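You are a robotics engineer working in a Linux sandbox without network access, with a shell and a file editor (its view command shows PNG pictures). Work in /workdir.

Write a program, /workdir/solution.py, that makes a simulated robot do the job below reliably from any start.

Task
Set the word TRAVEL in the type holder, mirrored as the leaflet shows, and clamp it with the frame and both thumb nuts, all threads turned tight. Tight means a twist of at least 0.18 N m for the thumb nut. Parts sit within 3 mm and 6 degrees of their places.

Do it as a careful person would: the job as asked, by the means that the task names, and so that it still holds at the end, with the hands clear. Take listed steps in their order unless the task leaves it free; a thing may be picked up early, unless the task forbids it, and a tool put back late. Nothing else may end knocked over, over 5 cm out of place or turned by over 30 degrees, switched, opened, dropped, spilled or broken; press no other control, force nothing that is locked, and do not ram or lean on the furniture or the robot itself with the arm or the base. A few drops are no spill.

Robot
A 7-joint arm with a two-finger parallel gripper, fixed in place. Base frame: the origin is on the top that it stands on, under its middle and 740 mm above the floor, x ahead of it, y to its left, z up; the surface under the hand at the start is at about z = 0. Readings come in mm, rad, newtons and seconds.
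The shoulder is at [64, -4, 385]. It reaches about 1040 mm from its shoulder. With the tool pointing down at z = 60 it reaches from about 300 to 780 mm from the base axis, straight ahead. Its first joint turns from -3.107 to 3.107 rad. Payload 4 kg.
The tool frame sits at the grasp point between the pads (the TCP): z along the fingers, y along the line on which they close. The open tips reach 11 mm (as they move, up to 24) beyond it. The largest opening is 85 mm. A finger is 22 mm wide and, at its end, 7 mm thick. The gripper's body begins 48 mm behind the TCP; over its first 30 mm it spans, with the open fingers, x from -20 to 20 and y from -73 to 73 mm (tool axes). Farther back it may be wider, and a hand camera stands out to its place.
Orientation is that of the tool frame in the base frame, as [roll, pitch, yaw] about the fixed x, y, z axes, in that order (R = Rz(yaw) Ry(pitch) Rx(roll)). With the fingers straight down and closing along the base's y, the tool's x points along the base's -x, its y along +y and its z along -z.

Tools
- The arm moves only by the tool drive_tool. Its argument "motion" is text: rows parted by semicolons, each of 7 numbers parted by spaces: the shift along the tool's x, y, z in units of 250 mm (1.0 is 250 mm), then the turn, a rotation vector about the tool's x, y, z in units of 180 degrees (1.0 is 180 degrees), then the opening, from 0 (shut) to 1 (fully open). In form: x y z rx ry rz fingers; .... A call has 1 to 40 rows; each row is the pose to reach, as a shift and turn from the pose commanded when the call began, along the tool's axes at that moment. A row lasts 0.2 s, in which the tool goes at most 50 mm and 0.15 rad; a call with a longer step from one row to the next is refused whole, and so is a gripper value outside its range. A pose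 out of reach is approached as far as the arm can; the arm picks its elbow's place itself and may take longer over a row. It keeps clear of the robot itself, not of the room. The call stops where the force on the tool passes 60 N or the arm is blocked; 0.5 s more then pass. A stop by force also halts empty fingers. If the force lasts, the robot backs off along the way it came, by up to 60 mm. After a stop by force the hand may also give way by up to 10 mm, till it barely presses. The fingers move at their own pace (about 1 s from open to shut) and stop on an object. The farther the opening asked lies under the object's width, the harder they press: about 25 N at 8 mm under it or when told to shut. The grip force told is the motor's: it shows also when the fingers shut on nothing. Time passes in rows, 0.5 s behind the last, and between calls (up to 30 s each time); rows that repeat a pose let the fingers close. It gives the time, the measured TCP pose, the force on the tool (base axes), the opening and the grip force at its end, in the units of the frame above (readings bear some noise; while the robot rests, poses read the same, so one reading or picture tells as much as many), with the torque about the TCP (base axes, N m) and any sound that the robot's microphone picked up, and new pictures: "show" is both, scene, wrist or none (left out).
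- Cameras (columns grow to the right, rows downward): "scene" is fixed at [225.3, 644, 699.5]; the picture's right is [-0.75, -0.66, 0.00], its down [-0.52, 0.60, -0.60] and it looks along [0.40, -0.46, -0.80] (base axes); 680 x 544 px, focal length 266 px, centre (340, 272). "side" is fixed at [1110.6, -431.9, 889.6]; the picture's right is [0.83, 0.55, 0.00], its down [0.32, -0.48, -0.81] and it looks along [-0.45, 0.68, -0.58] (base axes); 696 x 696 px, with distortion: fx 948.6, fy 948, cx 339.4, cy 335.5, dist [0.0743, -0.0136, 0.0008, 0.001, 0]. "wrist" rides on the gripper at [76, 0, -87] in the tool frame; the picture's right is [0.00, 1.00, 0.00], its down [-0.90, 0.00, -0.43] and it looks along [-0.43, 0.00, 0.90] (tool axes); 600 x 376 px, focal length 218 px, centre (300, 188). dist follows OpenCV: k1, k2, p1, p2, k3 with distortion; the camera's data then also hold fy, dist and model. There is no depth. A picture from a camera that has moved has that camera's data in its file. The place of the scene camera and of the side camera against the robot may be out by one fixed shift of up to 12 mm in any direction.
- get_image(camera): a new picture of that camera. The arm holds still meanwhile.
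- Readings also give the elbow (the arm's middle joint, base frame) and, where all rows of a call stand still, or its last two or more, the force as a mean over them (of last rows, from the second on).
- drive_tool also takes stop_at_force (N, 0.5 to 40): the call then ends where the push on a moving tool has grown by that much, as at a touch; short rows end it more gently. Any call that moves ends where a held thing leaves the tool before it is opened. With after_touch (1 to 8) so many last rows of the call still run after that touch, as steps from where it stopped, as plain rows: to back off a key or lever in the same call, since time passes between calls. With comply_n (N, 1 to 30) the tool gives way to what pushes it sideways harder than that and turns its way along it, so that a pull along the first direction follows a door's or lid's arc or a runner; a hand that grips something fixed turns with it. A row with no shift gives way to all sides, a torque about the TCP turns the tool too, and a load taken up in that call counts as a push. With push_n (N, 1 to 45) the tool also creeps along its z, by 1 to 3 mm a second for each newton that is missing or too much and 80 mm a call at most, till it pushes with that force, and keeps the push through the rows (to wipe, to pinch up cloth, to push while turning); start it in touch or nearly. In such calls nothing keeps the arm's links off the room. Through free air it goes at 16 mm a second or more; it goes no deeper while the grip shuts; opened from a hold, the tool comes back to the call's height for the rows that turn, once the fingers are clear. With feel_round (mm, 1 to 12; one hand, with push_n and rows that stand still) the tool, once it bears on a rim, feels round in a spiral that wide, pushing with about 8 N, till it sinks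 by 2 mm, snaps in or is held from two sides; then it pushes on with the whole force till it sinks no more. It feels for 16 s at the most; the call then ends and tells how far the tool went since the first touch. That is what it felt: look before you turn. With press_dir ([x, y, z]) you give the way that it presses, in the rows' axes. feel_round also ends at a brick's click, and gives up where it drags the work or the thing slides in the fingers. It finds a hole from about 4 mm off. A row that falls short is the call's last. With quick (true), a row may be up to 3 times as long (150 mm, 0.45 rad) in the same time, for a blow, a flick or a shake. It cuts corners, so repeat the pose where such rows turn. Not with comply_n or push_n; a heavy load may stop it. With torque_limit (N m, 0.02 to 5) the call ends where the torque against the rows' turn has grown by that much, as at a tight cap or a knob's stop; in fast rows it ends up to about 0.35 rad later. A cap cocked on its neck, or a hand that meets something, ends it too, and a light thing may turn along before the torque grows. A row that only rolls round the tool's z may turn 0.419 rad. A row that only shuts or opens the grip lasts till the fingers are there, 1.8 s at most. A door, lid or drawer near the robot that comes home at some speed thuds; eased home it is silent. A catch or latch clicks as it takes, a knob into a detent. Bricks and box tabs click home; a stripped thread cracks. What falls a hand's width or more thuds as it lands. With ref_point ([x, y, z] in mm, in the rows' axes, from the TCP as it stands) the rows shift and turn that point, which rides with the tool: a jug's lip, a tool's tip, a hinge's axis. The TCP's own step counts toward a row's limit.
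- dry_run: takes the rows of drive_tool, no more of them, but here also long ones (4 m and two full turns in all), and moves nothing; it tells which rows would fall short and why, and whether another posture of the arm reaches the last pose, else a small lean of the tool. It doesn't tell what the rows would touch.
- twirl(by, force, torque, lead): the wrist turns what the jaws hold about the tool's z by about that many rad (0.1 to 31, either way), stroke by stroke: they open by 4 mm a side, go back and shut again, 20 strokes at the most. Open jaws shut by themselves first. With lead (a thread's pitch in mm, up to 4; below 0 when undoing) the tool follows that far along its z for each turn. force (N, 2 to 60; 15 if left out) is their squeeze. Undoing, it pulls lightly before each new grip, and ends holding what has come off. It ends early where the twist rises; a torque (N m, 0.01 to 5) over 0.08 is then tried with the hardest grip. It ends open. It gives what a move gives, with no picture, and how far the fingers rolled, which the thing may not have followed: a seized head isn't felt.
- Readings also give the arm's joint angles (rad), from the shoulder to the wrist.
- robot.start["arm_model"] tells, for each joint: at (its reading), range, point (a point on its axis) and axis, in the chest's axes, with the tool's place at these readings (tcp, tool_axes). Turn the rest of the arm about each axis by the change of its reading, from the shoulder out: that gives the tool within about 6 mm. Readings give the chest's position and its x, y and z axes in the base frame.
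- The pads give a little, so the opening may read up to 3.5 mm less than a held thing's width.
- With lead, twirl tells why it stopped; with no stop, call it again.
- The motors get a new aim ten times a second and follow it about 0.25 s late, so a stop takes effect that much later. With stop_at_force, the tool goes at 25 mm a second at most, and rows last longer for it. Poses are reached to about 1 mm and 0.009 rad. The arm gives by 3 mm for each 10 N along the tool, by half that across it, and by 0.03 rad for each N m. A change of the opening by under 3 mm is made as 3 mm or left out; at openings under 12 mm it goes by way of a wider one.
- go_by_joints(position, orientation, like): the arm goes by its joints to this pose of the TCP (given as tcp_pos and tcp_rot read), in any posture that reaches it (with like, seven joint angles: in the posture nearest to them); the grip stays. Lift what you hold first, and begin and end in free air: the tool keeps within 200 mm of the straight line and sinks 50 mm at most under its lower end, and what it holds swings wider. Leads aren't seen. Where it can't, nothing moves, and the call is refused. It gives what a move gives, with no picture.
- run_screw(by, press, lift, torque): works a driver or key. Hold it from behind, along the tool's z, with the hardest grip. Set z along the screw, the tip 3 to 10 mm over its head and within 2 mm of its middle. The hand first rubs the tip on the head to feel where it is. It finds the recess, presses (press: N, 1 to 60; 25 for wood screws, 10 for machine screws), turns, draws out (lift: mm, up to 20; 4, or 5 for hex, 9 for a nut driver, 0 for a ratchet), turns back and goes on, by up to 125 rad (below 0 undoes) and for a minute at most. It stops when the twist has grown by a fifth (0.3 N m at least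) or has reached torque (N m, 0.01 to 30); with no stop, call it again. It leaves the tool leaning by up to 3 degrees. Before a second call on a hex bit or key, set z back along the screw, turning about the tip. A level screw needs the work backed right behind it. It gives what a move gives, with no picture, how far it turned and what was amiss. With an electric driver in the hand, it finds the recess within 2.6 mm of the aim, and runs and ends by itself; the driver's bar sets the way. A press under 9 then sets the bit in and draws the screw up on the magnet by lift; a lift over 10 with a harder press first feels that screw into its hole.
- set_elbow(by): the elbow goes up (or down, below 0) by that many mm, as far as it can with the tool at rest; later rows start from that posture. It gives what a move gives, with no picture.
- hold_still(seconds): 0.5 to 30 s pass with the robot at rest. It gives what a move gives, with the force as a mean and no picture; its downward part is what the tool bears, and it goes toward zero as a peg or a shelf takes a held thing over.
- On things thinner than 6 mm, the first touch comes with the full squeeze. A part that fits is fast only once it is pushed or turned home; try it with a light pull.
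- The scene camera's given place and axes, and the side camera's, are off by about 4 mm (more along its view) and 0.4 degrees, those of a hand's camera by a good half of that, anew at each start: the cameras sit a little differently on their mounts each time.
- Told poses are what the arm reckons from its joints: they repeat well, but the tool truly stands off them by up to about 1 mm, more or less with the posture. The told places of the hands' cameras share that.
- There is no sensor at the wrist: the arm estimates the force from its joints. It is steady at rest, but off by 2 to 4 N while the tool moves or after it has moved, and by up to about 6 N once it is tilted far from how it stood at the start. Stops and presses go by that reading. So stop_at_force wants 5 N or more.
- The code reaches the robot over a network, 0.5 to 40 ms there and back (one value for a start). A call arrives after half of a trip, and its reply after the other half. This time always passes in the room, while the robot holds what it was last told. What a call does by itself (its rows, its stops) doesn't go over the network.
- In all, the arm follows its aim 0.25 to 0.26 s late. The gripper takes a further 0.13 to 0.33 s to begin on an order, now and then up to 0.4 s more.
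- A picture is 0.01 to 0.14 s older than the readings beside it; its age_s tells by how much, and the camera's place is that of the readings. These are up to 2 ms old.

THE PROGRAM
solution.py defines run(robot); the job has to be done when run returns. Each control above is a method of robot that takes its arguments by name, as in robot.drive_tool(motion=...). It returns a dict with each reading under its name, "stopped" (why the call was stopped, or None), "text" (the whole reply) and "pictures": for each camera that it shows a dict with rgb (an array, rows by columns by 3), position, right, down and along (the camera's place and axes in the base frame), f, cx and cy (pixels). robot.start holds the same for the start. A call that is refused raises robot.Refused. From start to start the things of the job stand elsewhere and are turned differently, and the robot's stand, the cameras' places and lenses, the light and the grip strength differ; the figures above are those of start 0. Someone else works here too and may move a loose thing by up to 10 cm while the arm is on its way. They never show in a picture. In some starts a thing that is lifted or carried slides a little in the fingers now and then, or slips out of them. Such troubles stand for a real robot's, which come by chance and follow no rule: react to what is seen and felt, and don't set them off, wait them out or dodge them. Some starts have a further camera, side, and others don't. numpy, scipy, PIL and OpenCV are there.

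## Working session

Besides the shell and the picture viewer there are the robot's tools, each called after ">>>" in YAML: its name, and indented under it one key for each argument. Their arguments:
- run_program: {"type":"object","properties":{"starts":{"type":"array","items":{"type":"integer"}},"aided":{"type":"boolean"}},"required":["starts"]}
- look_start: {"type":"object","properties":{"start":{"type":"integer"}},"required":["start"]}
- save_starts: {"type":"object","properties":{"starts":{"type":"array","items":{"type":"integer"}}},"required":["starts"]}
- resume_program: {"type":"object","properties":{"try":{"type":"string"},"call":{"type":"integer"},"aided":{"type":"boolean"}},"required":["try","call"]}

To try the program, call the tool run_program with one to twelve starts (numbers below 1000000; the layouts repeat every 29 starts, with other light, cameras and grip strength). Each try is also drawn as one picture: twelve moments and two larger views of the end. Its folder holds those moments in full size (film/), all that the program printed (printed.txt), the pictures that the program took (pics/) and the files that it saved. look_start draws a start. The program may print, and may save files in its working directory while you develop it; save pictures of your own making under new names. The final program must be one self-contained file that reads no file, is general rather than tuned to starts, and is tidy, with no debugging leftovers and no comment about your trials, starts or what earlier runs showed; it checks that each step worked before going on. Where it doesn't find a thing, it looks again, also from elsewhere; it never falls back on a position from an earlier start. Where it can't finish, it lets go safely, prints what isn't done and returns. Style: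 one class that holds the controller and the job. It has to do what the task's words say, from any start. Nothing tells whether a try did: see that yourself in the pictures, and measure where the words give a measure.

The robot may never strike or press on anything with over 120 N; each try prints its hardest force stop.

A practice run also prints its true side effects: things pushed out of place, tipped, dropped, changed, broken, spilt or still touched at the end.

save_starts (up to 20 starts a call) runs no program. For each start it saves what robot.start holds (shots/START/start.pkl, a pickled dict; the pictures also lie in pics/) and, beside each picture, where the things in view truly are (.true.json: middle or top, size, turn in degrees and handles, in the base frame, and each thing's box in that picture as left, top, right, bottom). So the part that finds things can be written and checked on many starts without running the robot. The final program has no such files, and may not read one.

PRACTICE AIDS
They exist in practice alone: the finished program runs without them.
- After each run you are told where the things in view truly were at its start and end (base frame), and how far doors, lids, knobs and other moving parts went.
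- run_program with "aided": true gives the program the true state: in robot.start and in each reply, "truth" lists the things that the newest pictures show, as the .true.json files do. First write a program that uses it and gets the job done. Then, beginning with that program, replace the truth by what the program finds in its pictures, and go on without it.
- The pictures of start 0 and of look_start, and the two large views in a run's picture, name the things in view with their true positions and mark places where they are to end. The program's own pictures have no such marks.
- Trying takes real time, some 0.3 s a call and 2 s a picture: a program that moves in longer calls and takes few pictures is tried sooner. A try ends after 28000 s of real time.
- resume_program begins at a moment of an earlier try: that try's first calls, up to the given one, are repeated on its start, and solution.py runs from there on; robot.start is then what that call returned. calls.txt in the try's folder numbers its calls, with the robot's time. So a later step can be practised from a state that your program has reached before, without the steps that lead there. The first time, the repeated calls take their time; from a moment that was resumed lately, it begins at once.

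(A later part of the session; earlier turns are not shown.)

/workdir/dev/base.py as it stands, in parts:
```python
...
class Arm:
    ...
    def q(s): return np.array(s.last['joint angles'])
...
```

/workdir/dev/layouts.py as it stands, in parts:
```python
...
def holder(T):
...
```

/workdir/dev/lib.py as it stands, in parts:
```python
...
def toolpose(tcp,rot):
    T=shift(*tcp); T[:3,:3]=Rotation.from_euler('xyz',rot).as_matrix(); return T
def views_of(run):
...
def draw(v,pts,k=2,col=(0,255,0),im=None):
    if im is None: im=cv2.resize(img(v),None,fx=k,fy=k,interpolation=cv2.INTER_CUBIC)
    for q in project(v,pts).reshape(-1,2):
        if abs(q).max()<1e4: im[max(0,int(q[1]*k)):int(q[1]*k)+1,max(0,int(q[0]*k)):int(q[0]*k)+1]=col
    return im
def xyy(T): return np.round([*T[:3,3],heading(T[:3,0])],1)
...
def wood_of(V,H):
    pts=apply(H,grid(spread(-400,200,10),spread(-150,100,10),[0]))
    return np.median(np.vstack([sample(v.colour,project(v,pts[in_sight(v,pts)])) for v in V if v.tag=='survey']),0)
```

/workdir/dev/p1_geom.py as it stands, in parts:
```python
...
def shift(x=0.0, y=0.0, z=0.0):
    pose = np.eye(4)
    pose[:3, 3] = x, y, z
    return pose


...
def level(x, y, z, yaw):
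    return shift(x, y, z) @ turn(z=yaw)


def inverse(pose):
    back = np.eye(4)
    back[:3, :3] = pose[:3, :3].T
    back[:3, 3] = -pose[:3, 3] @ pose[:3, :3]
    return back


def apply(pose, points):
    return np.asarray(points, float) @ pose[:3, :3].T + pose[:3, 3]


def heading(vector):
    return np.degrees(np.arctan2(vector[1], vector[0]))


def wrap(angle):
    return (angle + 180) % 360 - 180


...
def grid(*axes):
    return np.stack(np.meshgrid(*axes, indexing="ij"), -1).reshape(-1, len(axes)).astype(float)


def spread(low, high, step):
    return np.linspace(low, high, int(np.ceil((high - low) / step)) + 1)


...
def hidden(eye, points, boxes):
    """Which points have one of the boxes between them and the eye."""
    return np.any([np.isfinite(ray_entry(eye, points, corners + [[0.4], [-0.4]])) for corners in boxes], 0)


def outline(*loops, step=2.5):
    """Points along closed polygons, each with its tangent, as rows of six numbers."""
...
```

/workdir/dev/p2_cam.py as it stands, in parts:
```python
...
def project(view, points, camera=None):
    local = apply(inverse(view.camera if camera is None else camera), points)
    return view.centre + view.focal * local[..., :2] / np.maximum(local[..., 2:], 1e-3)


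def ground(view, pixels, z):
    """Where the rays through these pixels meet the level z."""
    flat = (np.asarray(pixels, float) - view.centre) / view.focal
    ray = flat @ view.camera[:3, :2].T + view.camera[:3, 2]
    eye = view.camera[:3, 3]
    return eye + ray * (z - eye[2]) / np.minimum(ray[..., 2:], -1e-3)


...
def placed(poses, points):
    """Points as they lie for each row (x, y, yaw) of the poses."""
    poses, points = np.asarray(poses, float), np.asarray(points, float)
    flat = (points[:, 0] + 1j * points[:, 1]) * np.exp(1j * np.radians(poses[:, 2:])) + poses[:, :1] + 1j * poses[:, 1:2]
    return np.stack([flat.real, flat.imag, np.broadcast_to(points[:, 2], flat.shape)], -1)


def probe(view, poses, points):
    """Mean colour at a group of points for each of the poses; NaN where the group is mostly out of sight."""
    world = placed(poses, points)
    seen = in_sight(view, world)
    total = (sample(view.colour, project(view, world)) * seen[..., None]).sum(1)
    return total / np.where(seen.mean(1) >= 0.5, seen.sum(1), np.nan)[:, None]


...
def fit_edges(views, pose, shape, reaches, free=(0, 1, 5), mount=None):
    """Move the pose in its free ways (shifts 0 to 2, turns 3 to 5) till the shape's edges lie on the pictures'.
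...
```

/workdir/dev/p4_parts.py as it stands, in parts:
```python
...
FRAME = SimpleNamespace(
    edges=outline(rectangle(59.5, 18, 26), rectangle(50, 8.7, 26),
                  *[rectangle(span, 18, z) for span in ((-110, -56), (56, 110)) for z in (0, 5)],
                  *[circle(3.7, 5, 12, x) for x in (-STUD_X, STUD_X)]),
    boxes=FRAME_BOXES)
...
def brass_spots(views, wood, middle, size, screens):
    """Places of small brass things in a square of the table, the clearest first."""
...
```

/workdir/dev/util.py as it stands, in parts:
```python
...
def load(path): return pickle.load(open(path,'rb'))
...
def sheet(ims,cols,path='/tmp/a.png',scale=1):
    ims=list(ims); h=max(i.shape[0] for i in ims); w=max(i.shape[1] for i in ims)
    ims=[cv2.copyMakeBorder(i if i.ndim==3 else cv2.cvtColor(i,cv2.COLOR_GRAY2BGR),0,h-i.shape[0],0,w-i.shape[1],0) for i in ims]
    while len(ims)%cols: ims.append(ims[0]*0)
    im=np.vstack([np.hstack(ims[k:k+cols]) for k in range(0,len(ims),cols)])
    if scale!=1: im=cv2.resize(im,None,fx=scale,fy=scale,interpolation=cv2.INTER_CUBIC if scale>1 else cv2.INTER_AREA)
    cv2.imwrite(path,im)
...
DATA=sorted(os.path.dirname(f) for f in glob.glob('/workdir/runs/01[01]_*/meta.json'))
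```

```bash
cd /workdir && cat >> dev/p4_parts.py <<'EOF'


def frame_scores(view, poses):
    """How much each pose looks like the frame: dark rails and feet with a lighter window and surround."""
    dark = [probe(view, poses, grid(xs, ys, [z])) for xs, ys, z in (
        ([-104, -80], [-11, 11], 5), ([80, 104], [-11, 11], 5), ([-35, 0, 35], [-13.5], 26), ([-35, 0, 35], [13.5], 26))]
    light = [probe(view, poses, grid(xs, ys, [5])) for xs, ys in (
        ([-100, 100], [-28]), ([-100, 100], [28]), ([-120], [-8, 8]), ([120], [-8, 8]))]
    return np.nan_to_num(np.sort(light, 0)[1, :, 2] * 0.5 + np.min(light, 0)[:, 2] * 0.5 - np.max(dark, 0)[:, 2])


def find_frame(view, wood):
    """The best pose for the frame lying on the table in this view, and its score."""
    red, yellow, bright = np.moveaxis(view.colour - wood, -1, 0)
    spots = ground(view, np.argwhere((bright < -0.45) & (yellow < -0.08) & view.free)[:, ::-1] + 0.5, 26)[:, :2]
    spots = np.unique(np.rint(spots[np.linalg.norm(spots - view.camera[:2, 3], axis=1) < 400] / 7) * 7, axis=0)[:2500]
    if not len(spots):
        return None, 0.0
    yaws = np.arange(0, 360, 4.0)
    back = placed(grid([0], [0], yaws), [(0, 13.5, 0)])[:, 0, :2]
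    poses = np.column_stack([(spots[:, None] + back).reshape(-1, 2), np.tile(yaws, len(spots))])
    poses = poses[frame_scores(view, poses).argmax()] + grid(spread(-10, 10, 2), spread(-10, 10, 2), spread(-4, 4, 1))
    scores = frame_scores(view, poses)
    x, y, yaw = poses[scores >= scores.max() - 0.05].mean(0)
    return level(x, y, 0, yaw), scores.max()
EOF
cat > /tmp/t8.py <<'EOF'
exec(open('/workdir/dev/lib.py').read())
ims=[]
for run in DATA:
    m,V=views_of(run); C=[v for v in V if v.tag=='close']; out=[]; t0=time.time(); wood=wood_of(V,m['holder'])
    t=[t for t in m['things'] if 'frame' in t['name']][0]; c=np.array(t['centre'])
    best=(0,)
    for v in V[2:8]:
        T,s=find_frame(v,wood); d=np.linalg.norm(T[:2,3]-c[:2]) if T is not None else -1
        out.append(f'{s:.2f}'+(f'({d:.0f})' if d<30 else 'X'))
        if s>best[0]: best=(s,T)
    P=[v for v in C if 'frame' in v.info['name']]
    T,_,s=fit_edges(P,best[1],FRAME,(8,4,3,2,2),range(6))
    print(run[-7:],' '.join(out),round(s,2),T[:3,3]-[*c[:2],0],round(wrap(2*(heading(T[:3,0])-t['yaw']))/2,1),np.degrees(T[2,:2]),round(time.time()-t0,1))
    v=P[1]; Q=apply(T,FRAME.edges[:,:3]); Q=Q[~hidden(apply(inverse(T),v.camera[:3,3]),FRAME.edges[:,:3],FRAME.boxes)]
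    v.rgb=(v.rgb/255)**.6*255
    im=draw(v,Q,3); u=(project(v,T[:3,3]+[0,0,10])*3).astype(int); ims.append(cv2.getRectSubPix(im,(800,500),tuple(map(float,u))))
sheet([ims[i] for i in (0,1,6,10)],2)
EOF
python /tmp/t8.py
```

```text
_start0 0.96(3) 1.08(3) 0.23X 0.56(19) 1.03(2) 0.75(5) 0.91 [-1.14  0.5  -1.16] 0.7 [ 0.07 -0.25] 0.7
start17 0.22X 0.41(14) 0.00X 0.43(26) 1.08(1) 0.62(6) 0.89 [-0.13  0.2  -0.4 ] -0.5 [0.03 0.12] 0.7
start28 0.26X 0.21X 0.00X 0.26X 1.12(3) 0.68(0) 0.94 [-1.93  0.35 -0.91] -0.2 [ 0.14 -0.36] 0.6
start11 0.21X 0.22X 0.05X 0.25X 1.19(2) 0.92(2) 0.95 [-0.5   0.49  0.68] -0.2 [-0.    0.33] 0.6
_start2 0.52(28) 0.63(27) 0.00X 1.14(2) 0.98(1) 0.82(1) 0.89 [ 0.46  0.75 -0.37] 0.0 [-0.2  -0.03] 0.7
start21 0.54(19) 0.58(18) 0.00X 0.50(29) 1.04(3) 0.81(2) 0.86 [-0.71  0.8  -1.74] 0.3 [0.35 0.62] 0.6
start23 0.22X 0.16X 0.25X 1.06(1) 0.73(5) 0.57(10) 0.89 [0.45 0.39 0.05] 0.3 [ 0.05 -0.  ] 0.6
_start4 0.16X 0.37X 0.23X 0.41X 1.04(1) 0.71(4) 0.92 [-0.32  0.28 -0.41] -0.2 [0.07 0.2 ] 0.7
start43 0.18X 0.29X 0.21X 1.04(2) 0.71(5) 0.52(9) 0.89 [ 0.39  0.02 -0.31] -0.3 [-0.01  0.1 ] 0.7
_start5 0.46(11) 0.92(5) 0.34X 0.32X 0.84(2) 0.62(0) 0.93 [ 0.42 -0.14 -0.28] 0.4 [ 0.23 -0.26] 1.5
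_start7 0.12X 0.08X 1.17(1) 0.95(2) 0.55(9) 0.29X 0.8 [-0.31  0.26 -1.4 ] 0.2 [0.07 0.17] 0.5
_start8 1.06(3) 0.61(26) 0.12X 0.33X 1.10(3) 0.87(1) 0.85 [ 0.18 -0.18 -2.19] -0.1 [-0.86  0.42] 0.6
```

View /tmp/a.png

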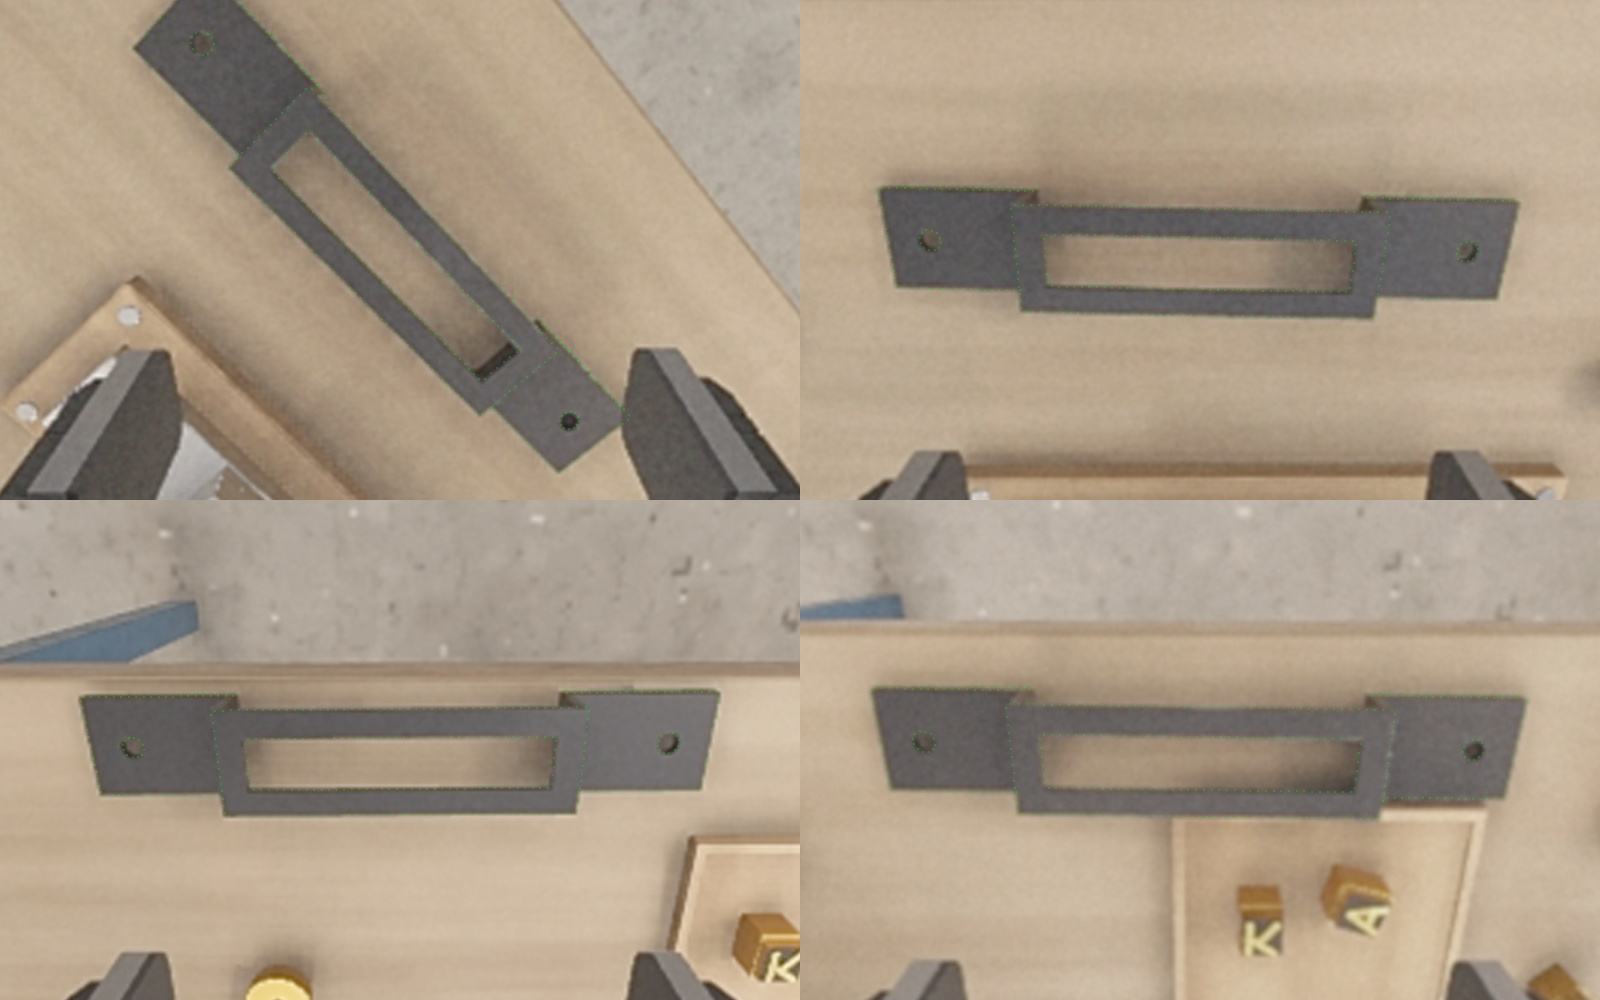

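```bash
cd /workdir && cat > dev/p5_leaflet.py <<'EOF'


# ---------------------------------------------------------------- the leaflet

# Its own axes start at the middle of its front edge: X along that edge, Y toward its back.
LEAFLET_HALF, LEAFLET_HEIGHT, LEAFLET_RIDGE, LEAFLET_DEPTH = 210.0, 265.0, 146.0, 193.0


def on_leaflet(xs, shares):
    """Points of the leaflet's face, by their place along it and their share of its height."""
    return grid(xs, shares) @ [[1, 0, 0], [0, LEAFLET_RIDGE, LEAFLET_HEIGHT]]


LEAFLET = SimpleNamespace(edges=outline(on_leaflet([-LEAFLET_HALF, LEAFLET_HALF], [0.005, 1])[[0, 1, 3, 2]], step=8),
                          boxes=[box(1, (50, 51), (0, 1))])


def leaflet_scores(view, poses):
    """For the front edge's halves and the two sides: how much whiter it is inside than outside."""
    pairs = [(on_leaflet(side * np.arange(20, 200, 25), [0.02]), grid(side * np.arange(20, 200, 25), [-9], [0]))
             for side in (-1, 1)]
    pairs += [(on_leaflet([side * 204], [0.03, 0.08, 0.14, 0.2]), on_leaflet([side * 219], [0.03, 0.08, 0.14, 0.2]))
              for side in (-1, 1)]
    return np.array([(probe(view, poses, outside) - probe(view, poses, inside)) @ [1, 1, -0.2] for inside, outside in pairs])


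def find_leaflet(views, holder):
    """The best pose for the leaflet standing behind the holder's handle, and its score."""
    near = grid(spread(-240, 160, 10), spread(90, 290, 8), spread(-30, 30, 3))
    poses = np.column_stack([apply(holder, near * [1, 1, 0])[:, :2], near[:, 2] + heading(holder[:3, 0])])
    for _ in range(2):
        parts = np.array([leaflet_scores(view, poses) for view in views])
        scores = (np.nansum(parts, 0) / np.maximum(np.isfinite(parts).sum(0), 1)).clip(-0.1, 0.35).mean(0)
        best = poses[scores.argmax()]
        poses = best + grid(spread(-12, 12, 2), spread(-8, 8, 2), spread(-3, 3, 1))
    return level(best[0], best[1], 0, best[2]), scores.max()


def behind_leaflet(leaflet, eye, points):
    """Which points lie under the leaflet or have it between them and the eye."""
    eye, points = apply(inverse(leaflet), eye), apply(inverse(leaflet), points)
    normals = np.array([[1, 0, 0], [-1, 0, 0], [0, -1, LEAFLET_RIDGE / LEAFLET_HEIGHT],
                        [0, 1, (LEAFLET_DEPTH - LEAFLET_RIDGE) / LEAFLET_HEIGHT]])
    slopes = (points - eye) @ normals.T + 1e-9
    cuts = (np.array([LEAFLET_HALF, LEAFLET_HALF, 0, LEAFLET_DEPTH]) + 6 - normals @ eye) / slopes
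    return np.where(slopes < 0, cuts, 0).max(1) < np.where(slopes > 0, cuts, 1).min(1).clip(max=1)
EOF
cat > /tmp/t9.py <<'EOF'
exec(open('/workdir/dev/lib.py').read())
ims=[]
for run in DATA:
    m,V=views_of(run); out=[]; t0=time.time(); H=m['holder']; wood=wood_of(V,H)
    t=[t for t in m['things'] if 'leaflet' in t['name']][0]; Lt=level(*t['centre'][:2],0,t['yaw'])@shift(y=-96.5)
    L,s=find_leaflet(V[2:4],H); L2,_,sh=fit_edges(V[2:4],L,LEAFLET,(4,3,2))
    print(run[-7:],round(s,2),xyy(inverse(Lt)@L),xyy(inverse(Lt)@L2),round(sh,2),xyy(inverse(H)@Lt),round(time.time()-t0,1))
    ims.append(draw(V[3],apply(L2,LEAFLET.edges[:,:3]),1,(0,0,255)))
    S=brass_spots(V[2:8],wood,apply(H,[-60,0,0]),480,lambda e,p:behind_leaflet(L2,e,p))
    things=[t for t in m['things'] if any(k in t['name'] for k in('sort','nut','knob'))]
    used=set()
    for t in things:
        d=[np.linalg.norm(p-t['centre'][:2]) for p,_ in S]; k=int(np.argmin(d))
        if d[k]<15: used.add(k); out.append(f"{t['name'][7] if 'sort' in t['name'] else t['name'][:2]}:{d[k]:.0f}/{S[k][1]:.2f}")
        else: out.append(f"MISS {t['name']} {apply(inverse(H),t['centre'])}")
    print('    ',' '.join(out),'| false',[(apply(inverse(H),[*p,0])[:2].round().tolist(),round(float(w),2)) for k,(p,w) in enumerate(S) if k not in used])
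sheet(ims[:6],3)
EOF
python /tmp/t9.py
```

```text
_start0 0.31 [2.3 2.8 0.  0.1] [1.7 3.3 0.  0.5] 0.87 [ -2.1 157.1   0.    2.9] 0.4
     t:2/0.48 r:3/0.59 a:3/0.50 v:5/0.44 e:3/0.43 l:5/0.47 th:4/0.70 th:3/0.70 kn:4/0.59 k:3/0.55 f:2/0.47 | false [([345.0, 89.0], 0.51), ([312.0, 68.0], 0.47), ([420.0, 86.0], 0.42), ([405.0, 50.0], 0.4), ([-396.0, 178.0], 0.27)]
start17 0.29 [ 0.5  3.1  0.  -0.1] [ 0.4  2.2  0.  -0.1] 0.85 [-74.5 170.6   0.    4.1] 0.3
     t:4/0.51 r:3/0.68 a:2/0.59 v:1/0.45 e:3/0.57 l:2/0.67 th:2/0.69 th:2/0.70 k:3/0.55 f:2/0.52 kn:4/0.51 | false [([305.0, 77.0], 0.58), ([483.0, 56.0], 0.44), ([457.0, 107.0], 0.43), ([383.0, 41.0], 0.43), ([-402.0, 222.0], 0.3), ([-400.0, 178.0], 0.29)]
start28 0.29 [-2.8  5.9  0.  -2. ] [-1.2  3.1  0.  -0.5] 0.85 [ -9.  180.2   0.    2. ] 0.3
     t:4/0.42 r:2/0.38 a:4/0.60 v:6/0.49 e:4/0.53 l:3/0.36 th:3/0.70 th:2/0.71 kn:7/0.53 f:3/0.48 k:4/0.49 | false [([420.0, 45.0], 0.61), ([348.0, 93.0], 0.45), ([-393.0, 177.0], 0.39), ([363.0, 63.0], 0.39), ([-426.0, 177.0], 0.39), ([315.0, 75.0], 0.38), ([324.0, 42.0], 0.36)]
start11 0.32 [-0.5  4.4  0.  -1.1] [-0.6  2.2  0.  -0.3] 0.87 [-68.9 159.8   0.    8.1] 0.3
     t:7/0.41 r:6/0.46 a:5/0.49 v:5/0.38 e:5/0.46 l:6/0.45 th:2/0.69 th:2/0.69 k:2/0.47 f:3/0.46 kn:6/0.52 MISS thumb nut [201.77 107.61   7.  ] | false [([351.0, 93.0], 0.49), ([321.0, 75.0], 0.43), ([420.0, 88.0], 0.4), ([402.0, 48.0], 0.38), ([-393.0, 177.0], 0.26), ([-426.0, 177.0], 0.26)]
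_start2 0.32 [-5.6  2.8  0.  -0.9] [-0.7  2.1  0.  -0.4] 0.82 [-99.1 151.8   0.   -8.1] 0.4
     t:5/0.41 r:0/0.59 a:5/0.44 v:4/0.41 e:2/0.55 l:7/0.46 th:2/0.66 th:1/0.70 f:3/0.54 k:2/0.56 kn:3/0.56 | false [([347.0, 93.0], 0.45), ([417.0, 40.0], 0.43), ([360.0, 63.0], 0.4), ([313.0, 72.0], 0.38), ([324.0, 40.0], 0.37), ([519.0, 53.0], 0.37), ([-389.0, 181.0], 0.33), ([477.0, 95.0], 0.3), ([-431.0, 176.0], 0.23)]
start21 0.33 [2.6 5.  0.  0.1] [0.3 4.7 0.  0.3] 0.79 [-14.1 174.4   0.   -0.1] 0.3
     t:4/0.36 r:4/0.57 a:4/0.57 v:1/0.52 e:1/0.64 l:1/0.42 th:13/0.34 th:3/0.70 k:3/0.59 f:3/0.50 kn:7/0.58 | false [([307.0, 61.0], 0.58), ([481.0, 52.0], 0.44), ([383.0, 48.0], 0.42), ([460.0, 99.0], 0.4)]
start23 0.31 [ 0.2  3.2  0.  -1. ] [-0.7  1.2  0.  -0.1] 0.82 [ -1.1 152.2   0.    9. ] 0.3
     t:5/0.49 r:4/0.60 a:4/0.47 v:3/0.52 e:5/0.49 l:7/0.54 th:2/0.70 th:1/0.71 f:2/0.52 k:2/0.54 kn:6/0.54 | false [([347.0, 89.0], 0.45), ([424.0, 39.0], 0.42), ([532.0, 53.0], 0.41), ([318.0, 38.0], 0.4), ([360.0, 60.0], 0.39), ([309.0, 68.0], 0.39), ([-406.0, 176.0], 0.28)]
_start4 0.32 [-1.3  5.2  0.  -1. ] [2.2 2.4 0.  0.2] 0.86 [-19.8 172.6   0.  -11. ] 0.3
     t:5/0.42 r:4/0.54 a:3/0.55 v:4/0.47 e:5/0.53 l:6/0.47 th:1/0.70 th:2/0.71 k:2/0.58 f:2/0.53 kn:4/0.59 | false [([349.0, 91.0], 0.45), ([417.0, 40.0], 0.42), ([532.0, 53.0], 0.4), ([364.0, 59.0], 0.39), ([324.0, 36.0], 0.39), ([313.0, 72.0], 0.38), ([487.0, 97.0], 0.27), ([-395.0, 178.0], 0.21)]
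start43 0.32 [2.  0.2 0.  0. ] [ 2.   0.3  0.  -0.1] 0.88 [-13.5 181.8   0.   -7. ] 0.3
     t:5/0.43 r:3/0.61 a:2/0.41 v:2/0.60 e:2/0.48 l:4/0.34 th:3/0.69 th:2/0.69 f:3/0.49 k:2/0.54 kn:2/0.56 | false [([352.0, 93.0], 0.45), ([419.0, 42.0], 0.42), ([362.0, 66.0], 0.39), ([534.0, 55.0], 0.38), ([315.0, 74.0], 0.38), ([324.0, 45.0], 0.37), ([-391.0, 178.0], 0.3), ([-423.0, 176.0], 0.28)]
_start5 0.31 [-1.4  1.9  0.  -1. ] [ 0.9  1.2  0.  -0.5] 0.93 [-21.6 165.2   0.   -6. ] 0.3
     t:2/0.56 r:1/0.58 a:2/0.47 v:1/0.59 e:4/0.61 l:5/0.38 th:2/0.70 th:1/0.70 f:2/0.54 k:2/0.57 kn:6/0.57 | false [([347.0, 89.0], 0.45), ([477.0, 44.0], 0.44), ([456.0, 91.0], 0.41), ([313.0, 68.0], 0.4), ([388.0, 23.0], 0.38), ([-423.0, 176.0], 0.3), ([-395.0, 178.0], 0.3)]
_start7 0.32 [-1.6  3.2  0.  -0.9] [-1.3  2.   0.  -0.2] 0.89 [  1.8 178.9   0.    3.9] 0.3
     t:2/0.60 r:4/0.54 a:1/0.48 v:1/0.56 e:1/0.57 l:9/0.40 th:1/0.71 th:2/0.70 f:2/0.54 k:2/0.57 kn:5/0.58 | false [([420.0, 41.0], 0.59), ([351.0, 95.0], 0.45), ([363.0, 59.0], 0.39), ([330.0, 41.0], 0.36), ([318.0, 77.0], 0.36), ([-426.0, 178.0], 0.23), ([-396.0, 178.0], 0.22), ([-387.0, 199.0], 0.21)]
_start8 0.31 [-1.2  1.6  0.  -0.1] [0.8 0.9 0.  0.1] 0.83 [-61.8 141.4   0.   -4.9] 0.3
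     t:7/0.35 r:2/0.51 a:3/0.53 v:5/0.53 e:2/0.61 l:5/0.49 th:1/0.70 th:0/0.71 f:2/0.50 k:0/0.60 kn:6/0.57 | false [([349.0, 96.0], 0.45), ([417.0, 37.0], 0.42), ([362.0, 67.0], 0.39), ([530.0, 57.0], 0.37), ([317.0, 77.0], 0.37), ([328.0, 45.0], 0.35)]
```

View /tmp/a.png

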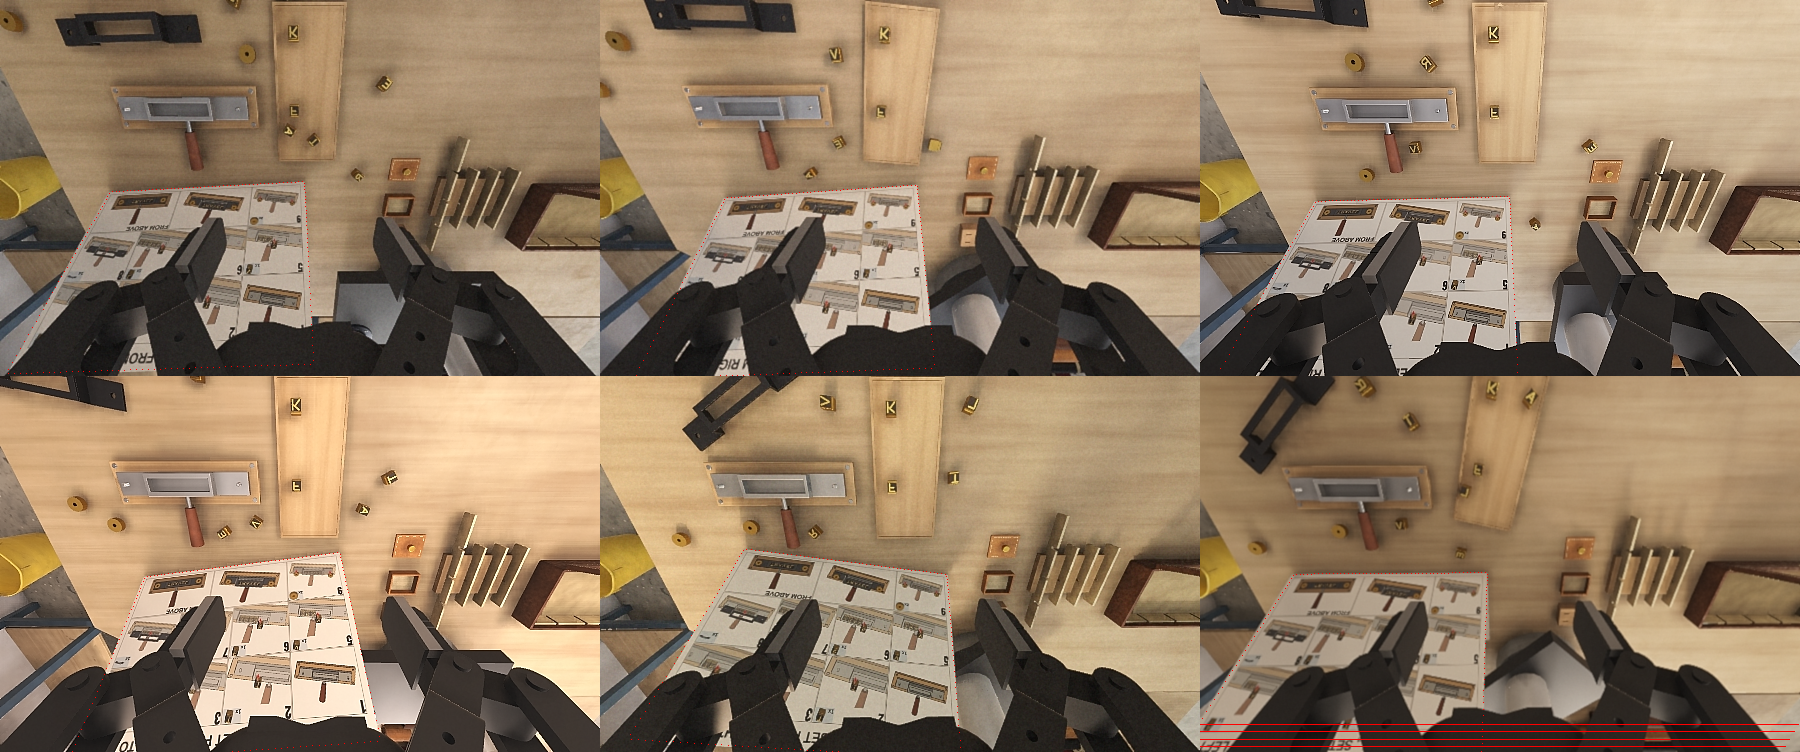

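```bash
cd /workdir
cat > /tmp/t10.py <<'EOF'
exec(open('/workdir/dev/lib.py').read())
for run in DATA[:1]+DATA[3:6]+DATA[9:10]:
    m=json.load(open(run+'/meta.json')); out=[]
    for t in m['tags'][::2]:
        T=toolpose(t['tcp'],t['rot']); W=apply(T,[0,0,-309.5]); rel=wrap(heading(T[:3,1])+90-heading(W-[60,0,0])); q=np.degrees(t['q'])
        out.append(f"r{np.hypot(W[0]-60,W[1]):.0f} {rel:.0f}/{q[6]:.0f} [{q[2]:.0f} {q[4]:.0f} {q[5]:.0f}]")
    print(run[-7:],' | '.join(out))
for f in sorted(glob.glob('shots/*/start.pkl')):
    d=load(f); T=toolpose(d['tcp_pos'],d['tcp_rot']); print(f.split('/')[1],np.round(d['tcp_pos']),round(wrap(heading(T[:3,1])+90-heading(T[:3,3]-[60,0,0]))),np.degrees(d['joint angles'])[[2,4,5,6]].round(),end=' | ')
EOF
python /tmp/t10.py
```

```text
_start0 r435 -0/19 [39 -21 54] | r617 -54/-43 [31 -22 86] | r390 -18/6 [28 -24 28] | r592 -51/-34 [35 -25 56] | r617 40/47 [12 -12 55] | r656 -143/-120 [48 -48 71] | r709 -0/9 [21 -28 39] | r707 0/8 [24 -25 67] | r670 -36/-21 [30 -32 65] | r605 -39/-17 [30 -34 54] | r471 -43/-10 [26 -37 34] | r635 -30/-12 [31 -33 59] | r583 -32/-9 [30 -34 50] | r492 -39/-8 [26 -37 37] | r429 -40/-3 [23 -40 28] | r341 0/28 [6 -28 10] | r453 -20/12 [23 -36 31] | r310 -0/34 [4 -34 5]
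start11 r436 0/6 [12 -6 51] | r616 -54/-48 [17 -12 85] | r392 -18/-5 [17 -12 27] | r592 -51/-41 [23 -13 54] | r618 40/40 [-1 1 55] | r658 -143/-124 [40 -39 69] | r712 -0/4 [13 -15 55] | r713 -0/5 [13 -16 46] | r701 0/4 [12 -12 65] | r701 -40/-32 [23 -23 70] | r539 -57/-36 [20 -26 41] | r500 -51/-28 [19 -27 35] | r580 -32/-16 [19 -23 46] | r493 -39/-18 [17 -25 34] | r598 -19/-5 [18 -21 49] | r388 -29/-5 [10 -25 18] | r420 -21/1 [12 -23 22] | r308 -0/17 [2 -17 4]
_start2 r436 -0/-6 [-12 7 51] | r518 -44/-42 [3 -2 71] | r390 4/11 [5 -8 25] | r504 -39/-34 [15 -6 40] | r530 52/41 [-12 14 42] | r563 -133/-107 [35 -36 53] | r666 -60/-52 [15 -16 61] | r562 -51/-39 [12 -16 42] | r656 -37/-30 [13 -13 66] | r470 -42/-28 [10 -15 29] | r583 -27/-19 [10 -12 46] | r539 -17/-9 [8 -11 39] | r433 -23/-11 [7 -13 23] | r585 -14/-6 [8 -10 46] | r418 -8/2 [5 -10 21] | r519 -5/2 [6 -9 35] | r572 -3/3 [7 -8 44] | r290 0/12 [0 -12 1]
start21 r437 0/-11 [-24 13 52] | r457 -34/-46 [-28 13 67] | r408 17/4 [-17 14 29] | r448 -29/-42 [-6 16 34] | r471 61/28 [-32 39 40] | r500 -125/-109 [16 -19 39] | r633 -60/-62 [-4 4 54] | r649 -39/-42 [-6 6 64] | r491 -49/-54 [-5 7 31] | r605 -25/-32 [-8 10 49] | r418 -36/-45 [-6 10 21] | r540 -22/-30 [-8 11 39] | r335 -0/-22 [-4 22 8] | r414 -16/-30 [-7 15 21] | r443 -12/-25 [-9 15 25] | r546 -7/-18 [-11 14 40] | r532 -1/-12 [-11 15 38] | r332 0/-17 [-4 17 8]
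_start5 r436 0/9 [19 -10 52] | r633 -106/-92 [40 -30 91] | r277 -125/-134 [7 12 31] | r592 -106/-108 [6 6 62] | r598 -13/-26 [-19 20 53] | r650 167/143 [-51 52 72] | r712 -0/-11 [-31 39 44] | r709 -93/-98 [-19 18 80] | r682 -108/-117 [-20 21 65] | r596 -113/-127 [-19 22 49] | r549 -98/-116 [-19 24 42] | r540 -90/-109 [-19 25 41] | r481 -117/-136 [-14 22 32] | r420 -95/-121 [-14 28 23] | r444 -110/-131 [-14 24 26] | r269 -0/-77 [22 77 -15] | r312 0/-65 [-14 65 10]
0 [544.   0. 329.] 180 [  84.  -48.   87. -138.] | 1 [ 516. -172.  289.] -159 [  39.  -23.   65. -139.] | 10 [517. 169. 294.] 160 [-40.  24.  66. 139.] | 11 [513. 279. 256.] 148 [-20.  14.  62. 138.] | 12 [ 339. -424.  330.] -123 [  16.   -8.   70. -116.] | 13 [474. 117. 290.] 164 [-46.  25.  61. 141.] | 15 [ 489. -237.  361.] -151 [  28.  -13.   75. -140.] | 16 [530. -45. 297.] -174 [  53.  -30.   68. -147.] | 17 [ 442. -315.  361.] -141 [  14.   -7.   74. -135.] | 18 [ 552. -172.  300.] -161 [  41.  -25.   71. -140.] | 19 [481. 191. 331.] 156 [-40.  20.  69. 138.] | 2 [536.  89. 281.] 169 [-53.  35.  68. 141.] | 20 [540.  64. 289.] 172 [-61.  40.  72. 139.] | 21 [ 396. -346.  255.] -134 [   6.   -4.   56. -131.] | 22 [ 534. -104.  275.] -168 [  44.  -27.   64. -144.] | 23 [ 528. -129.  338.] -164 [  48.  -25.   74. -143.] | 24 [149. 416. 314.] 102 [-7.  3. 61. 99.] | 25 [463. 172. 277.] 157 [-38.  21.  58. 137.] | 26 [ 323. -327.  360.] -129 [   4.   -1.   68. -127.] | 27 [ 530. -118.  257.] -166 [  46.  -30.   62. -140.] | 28 [ -16. -459.  300.] -81 [  6.  -3.  61. -78.] | 3 [416. 167. 354.] 155 [-44.  15.  68. 140.] | 4 [ 361. -406.  280.] -127 [   4.   -3.   62. -124.] | 43 [403. 119. 324.] 161 [-51.  17.  61. 143.] | 5 [353. 414. 280.] 125 [-10.   6.  62. 120.] | 6 [403. 275. 269.] 141 [-13.   7.  54. 135.]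 | 7 [310. 446. 312.] 119 [ -5.   3.  67. 117.] | 8 [497. 120. 345.] 165 [-49.  24.  72. 143.] | 9 [180. 423. 358.] 106 [ -5.   2.  69. 104.] | 
```

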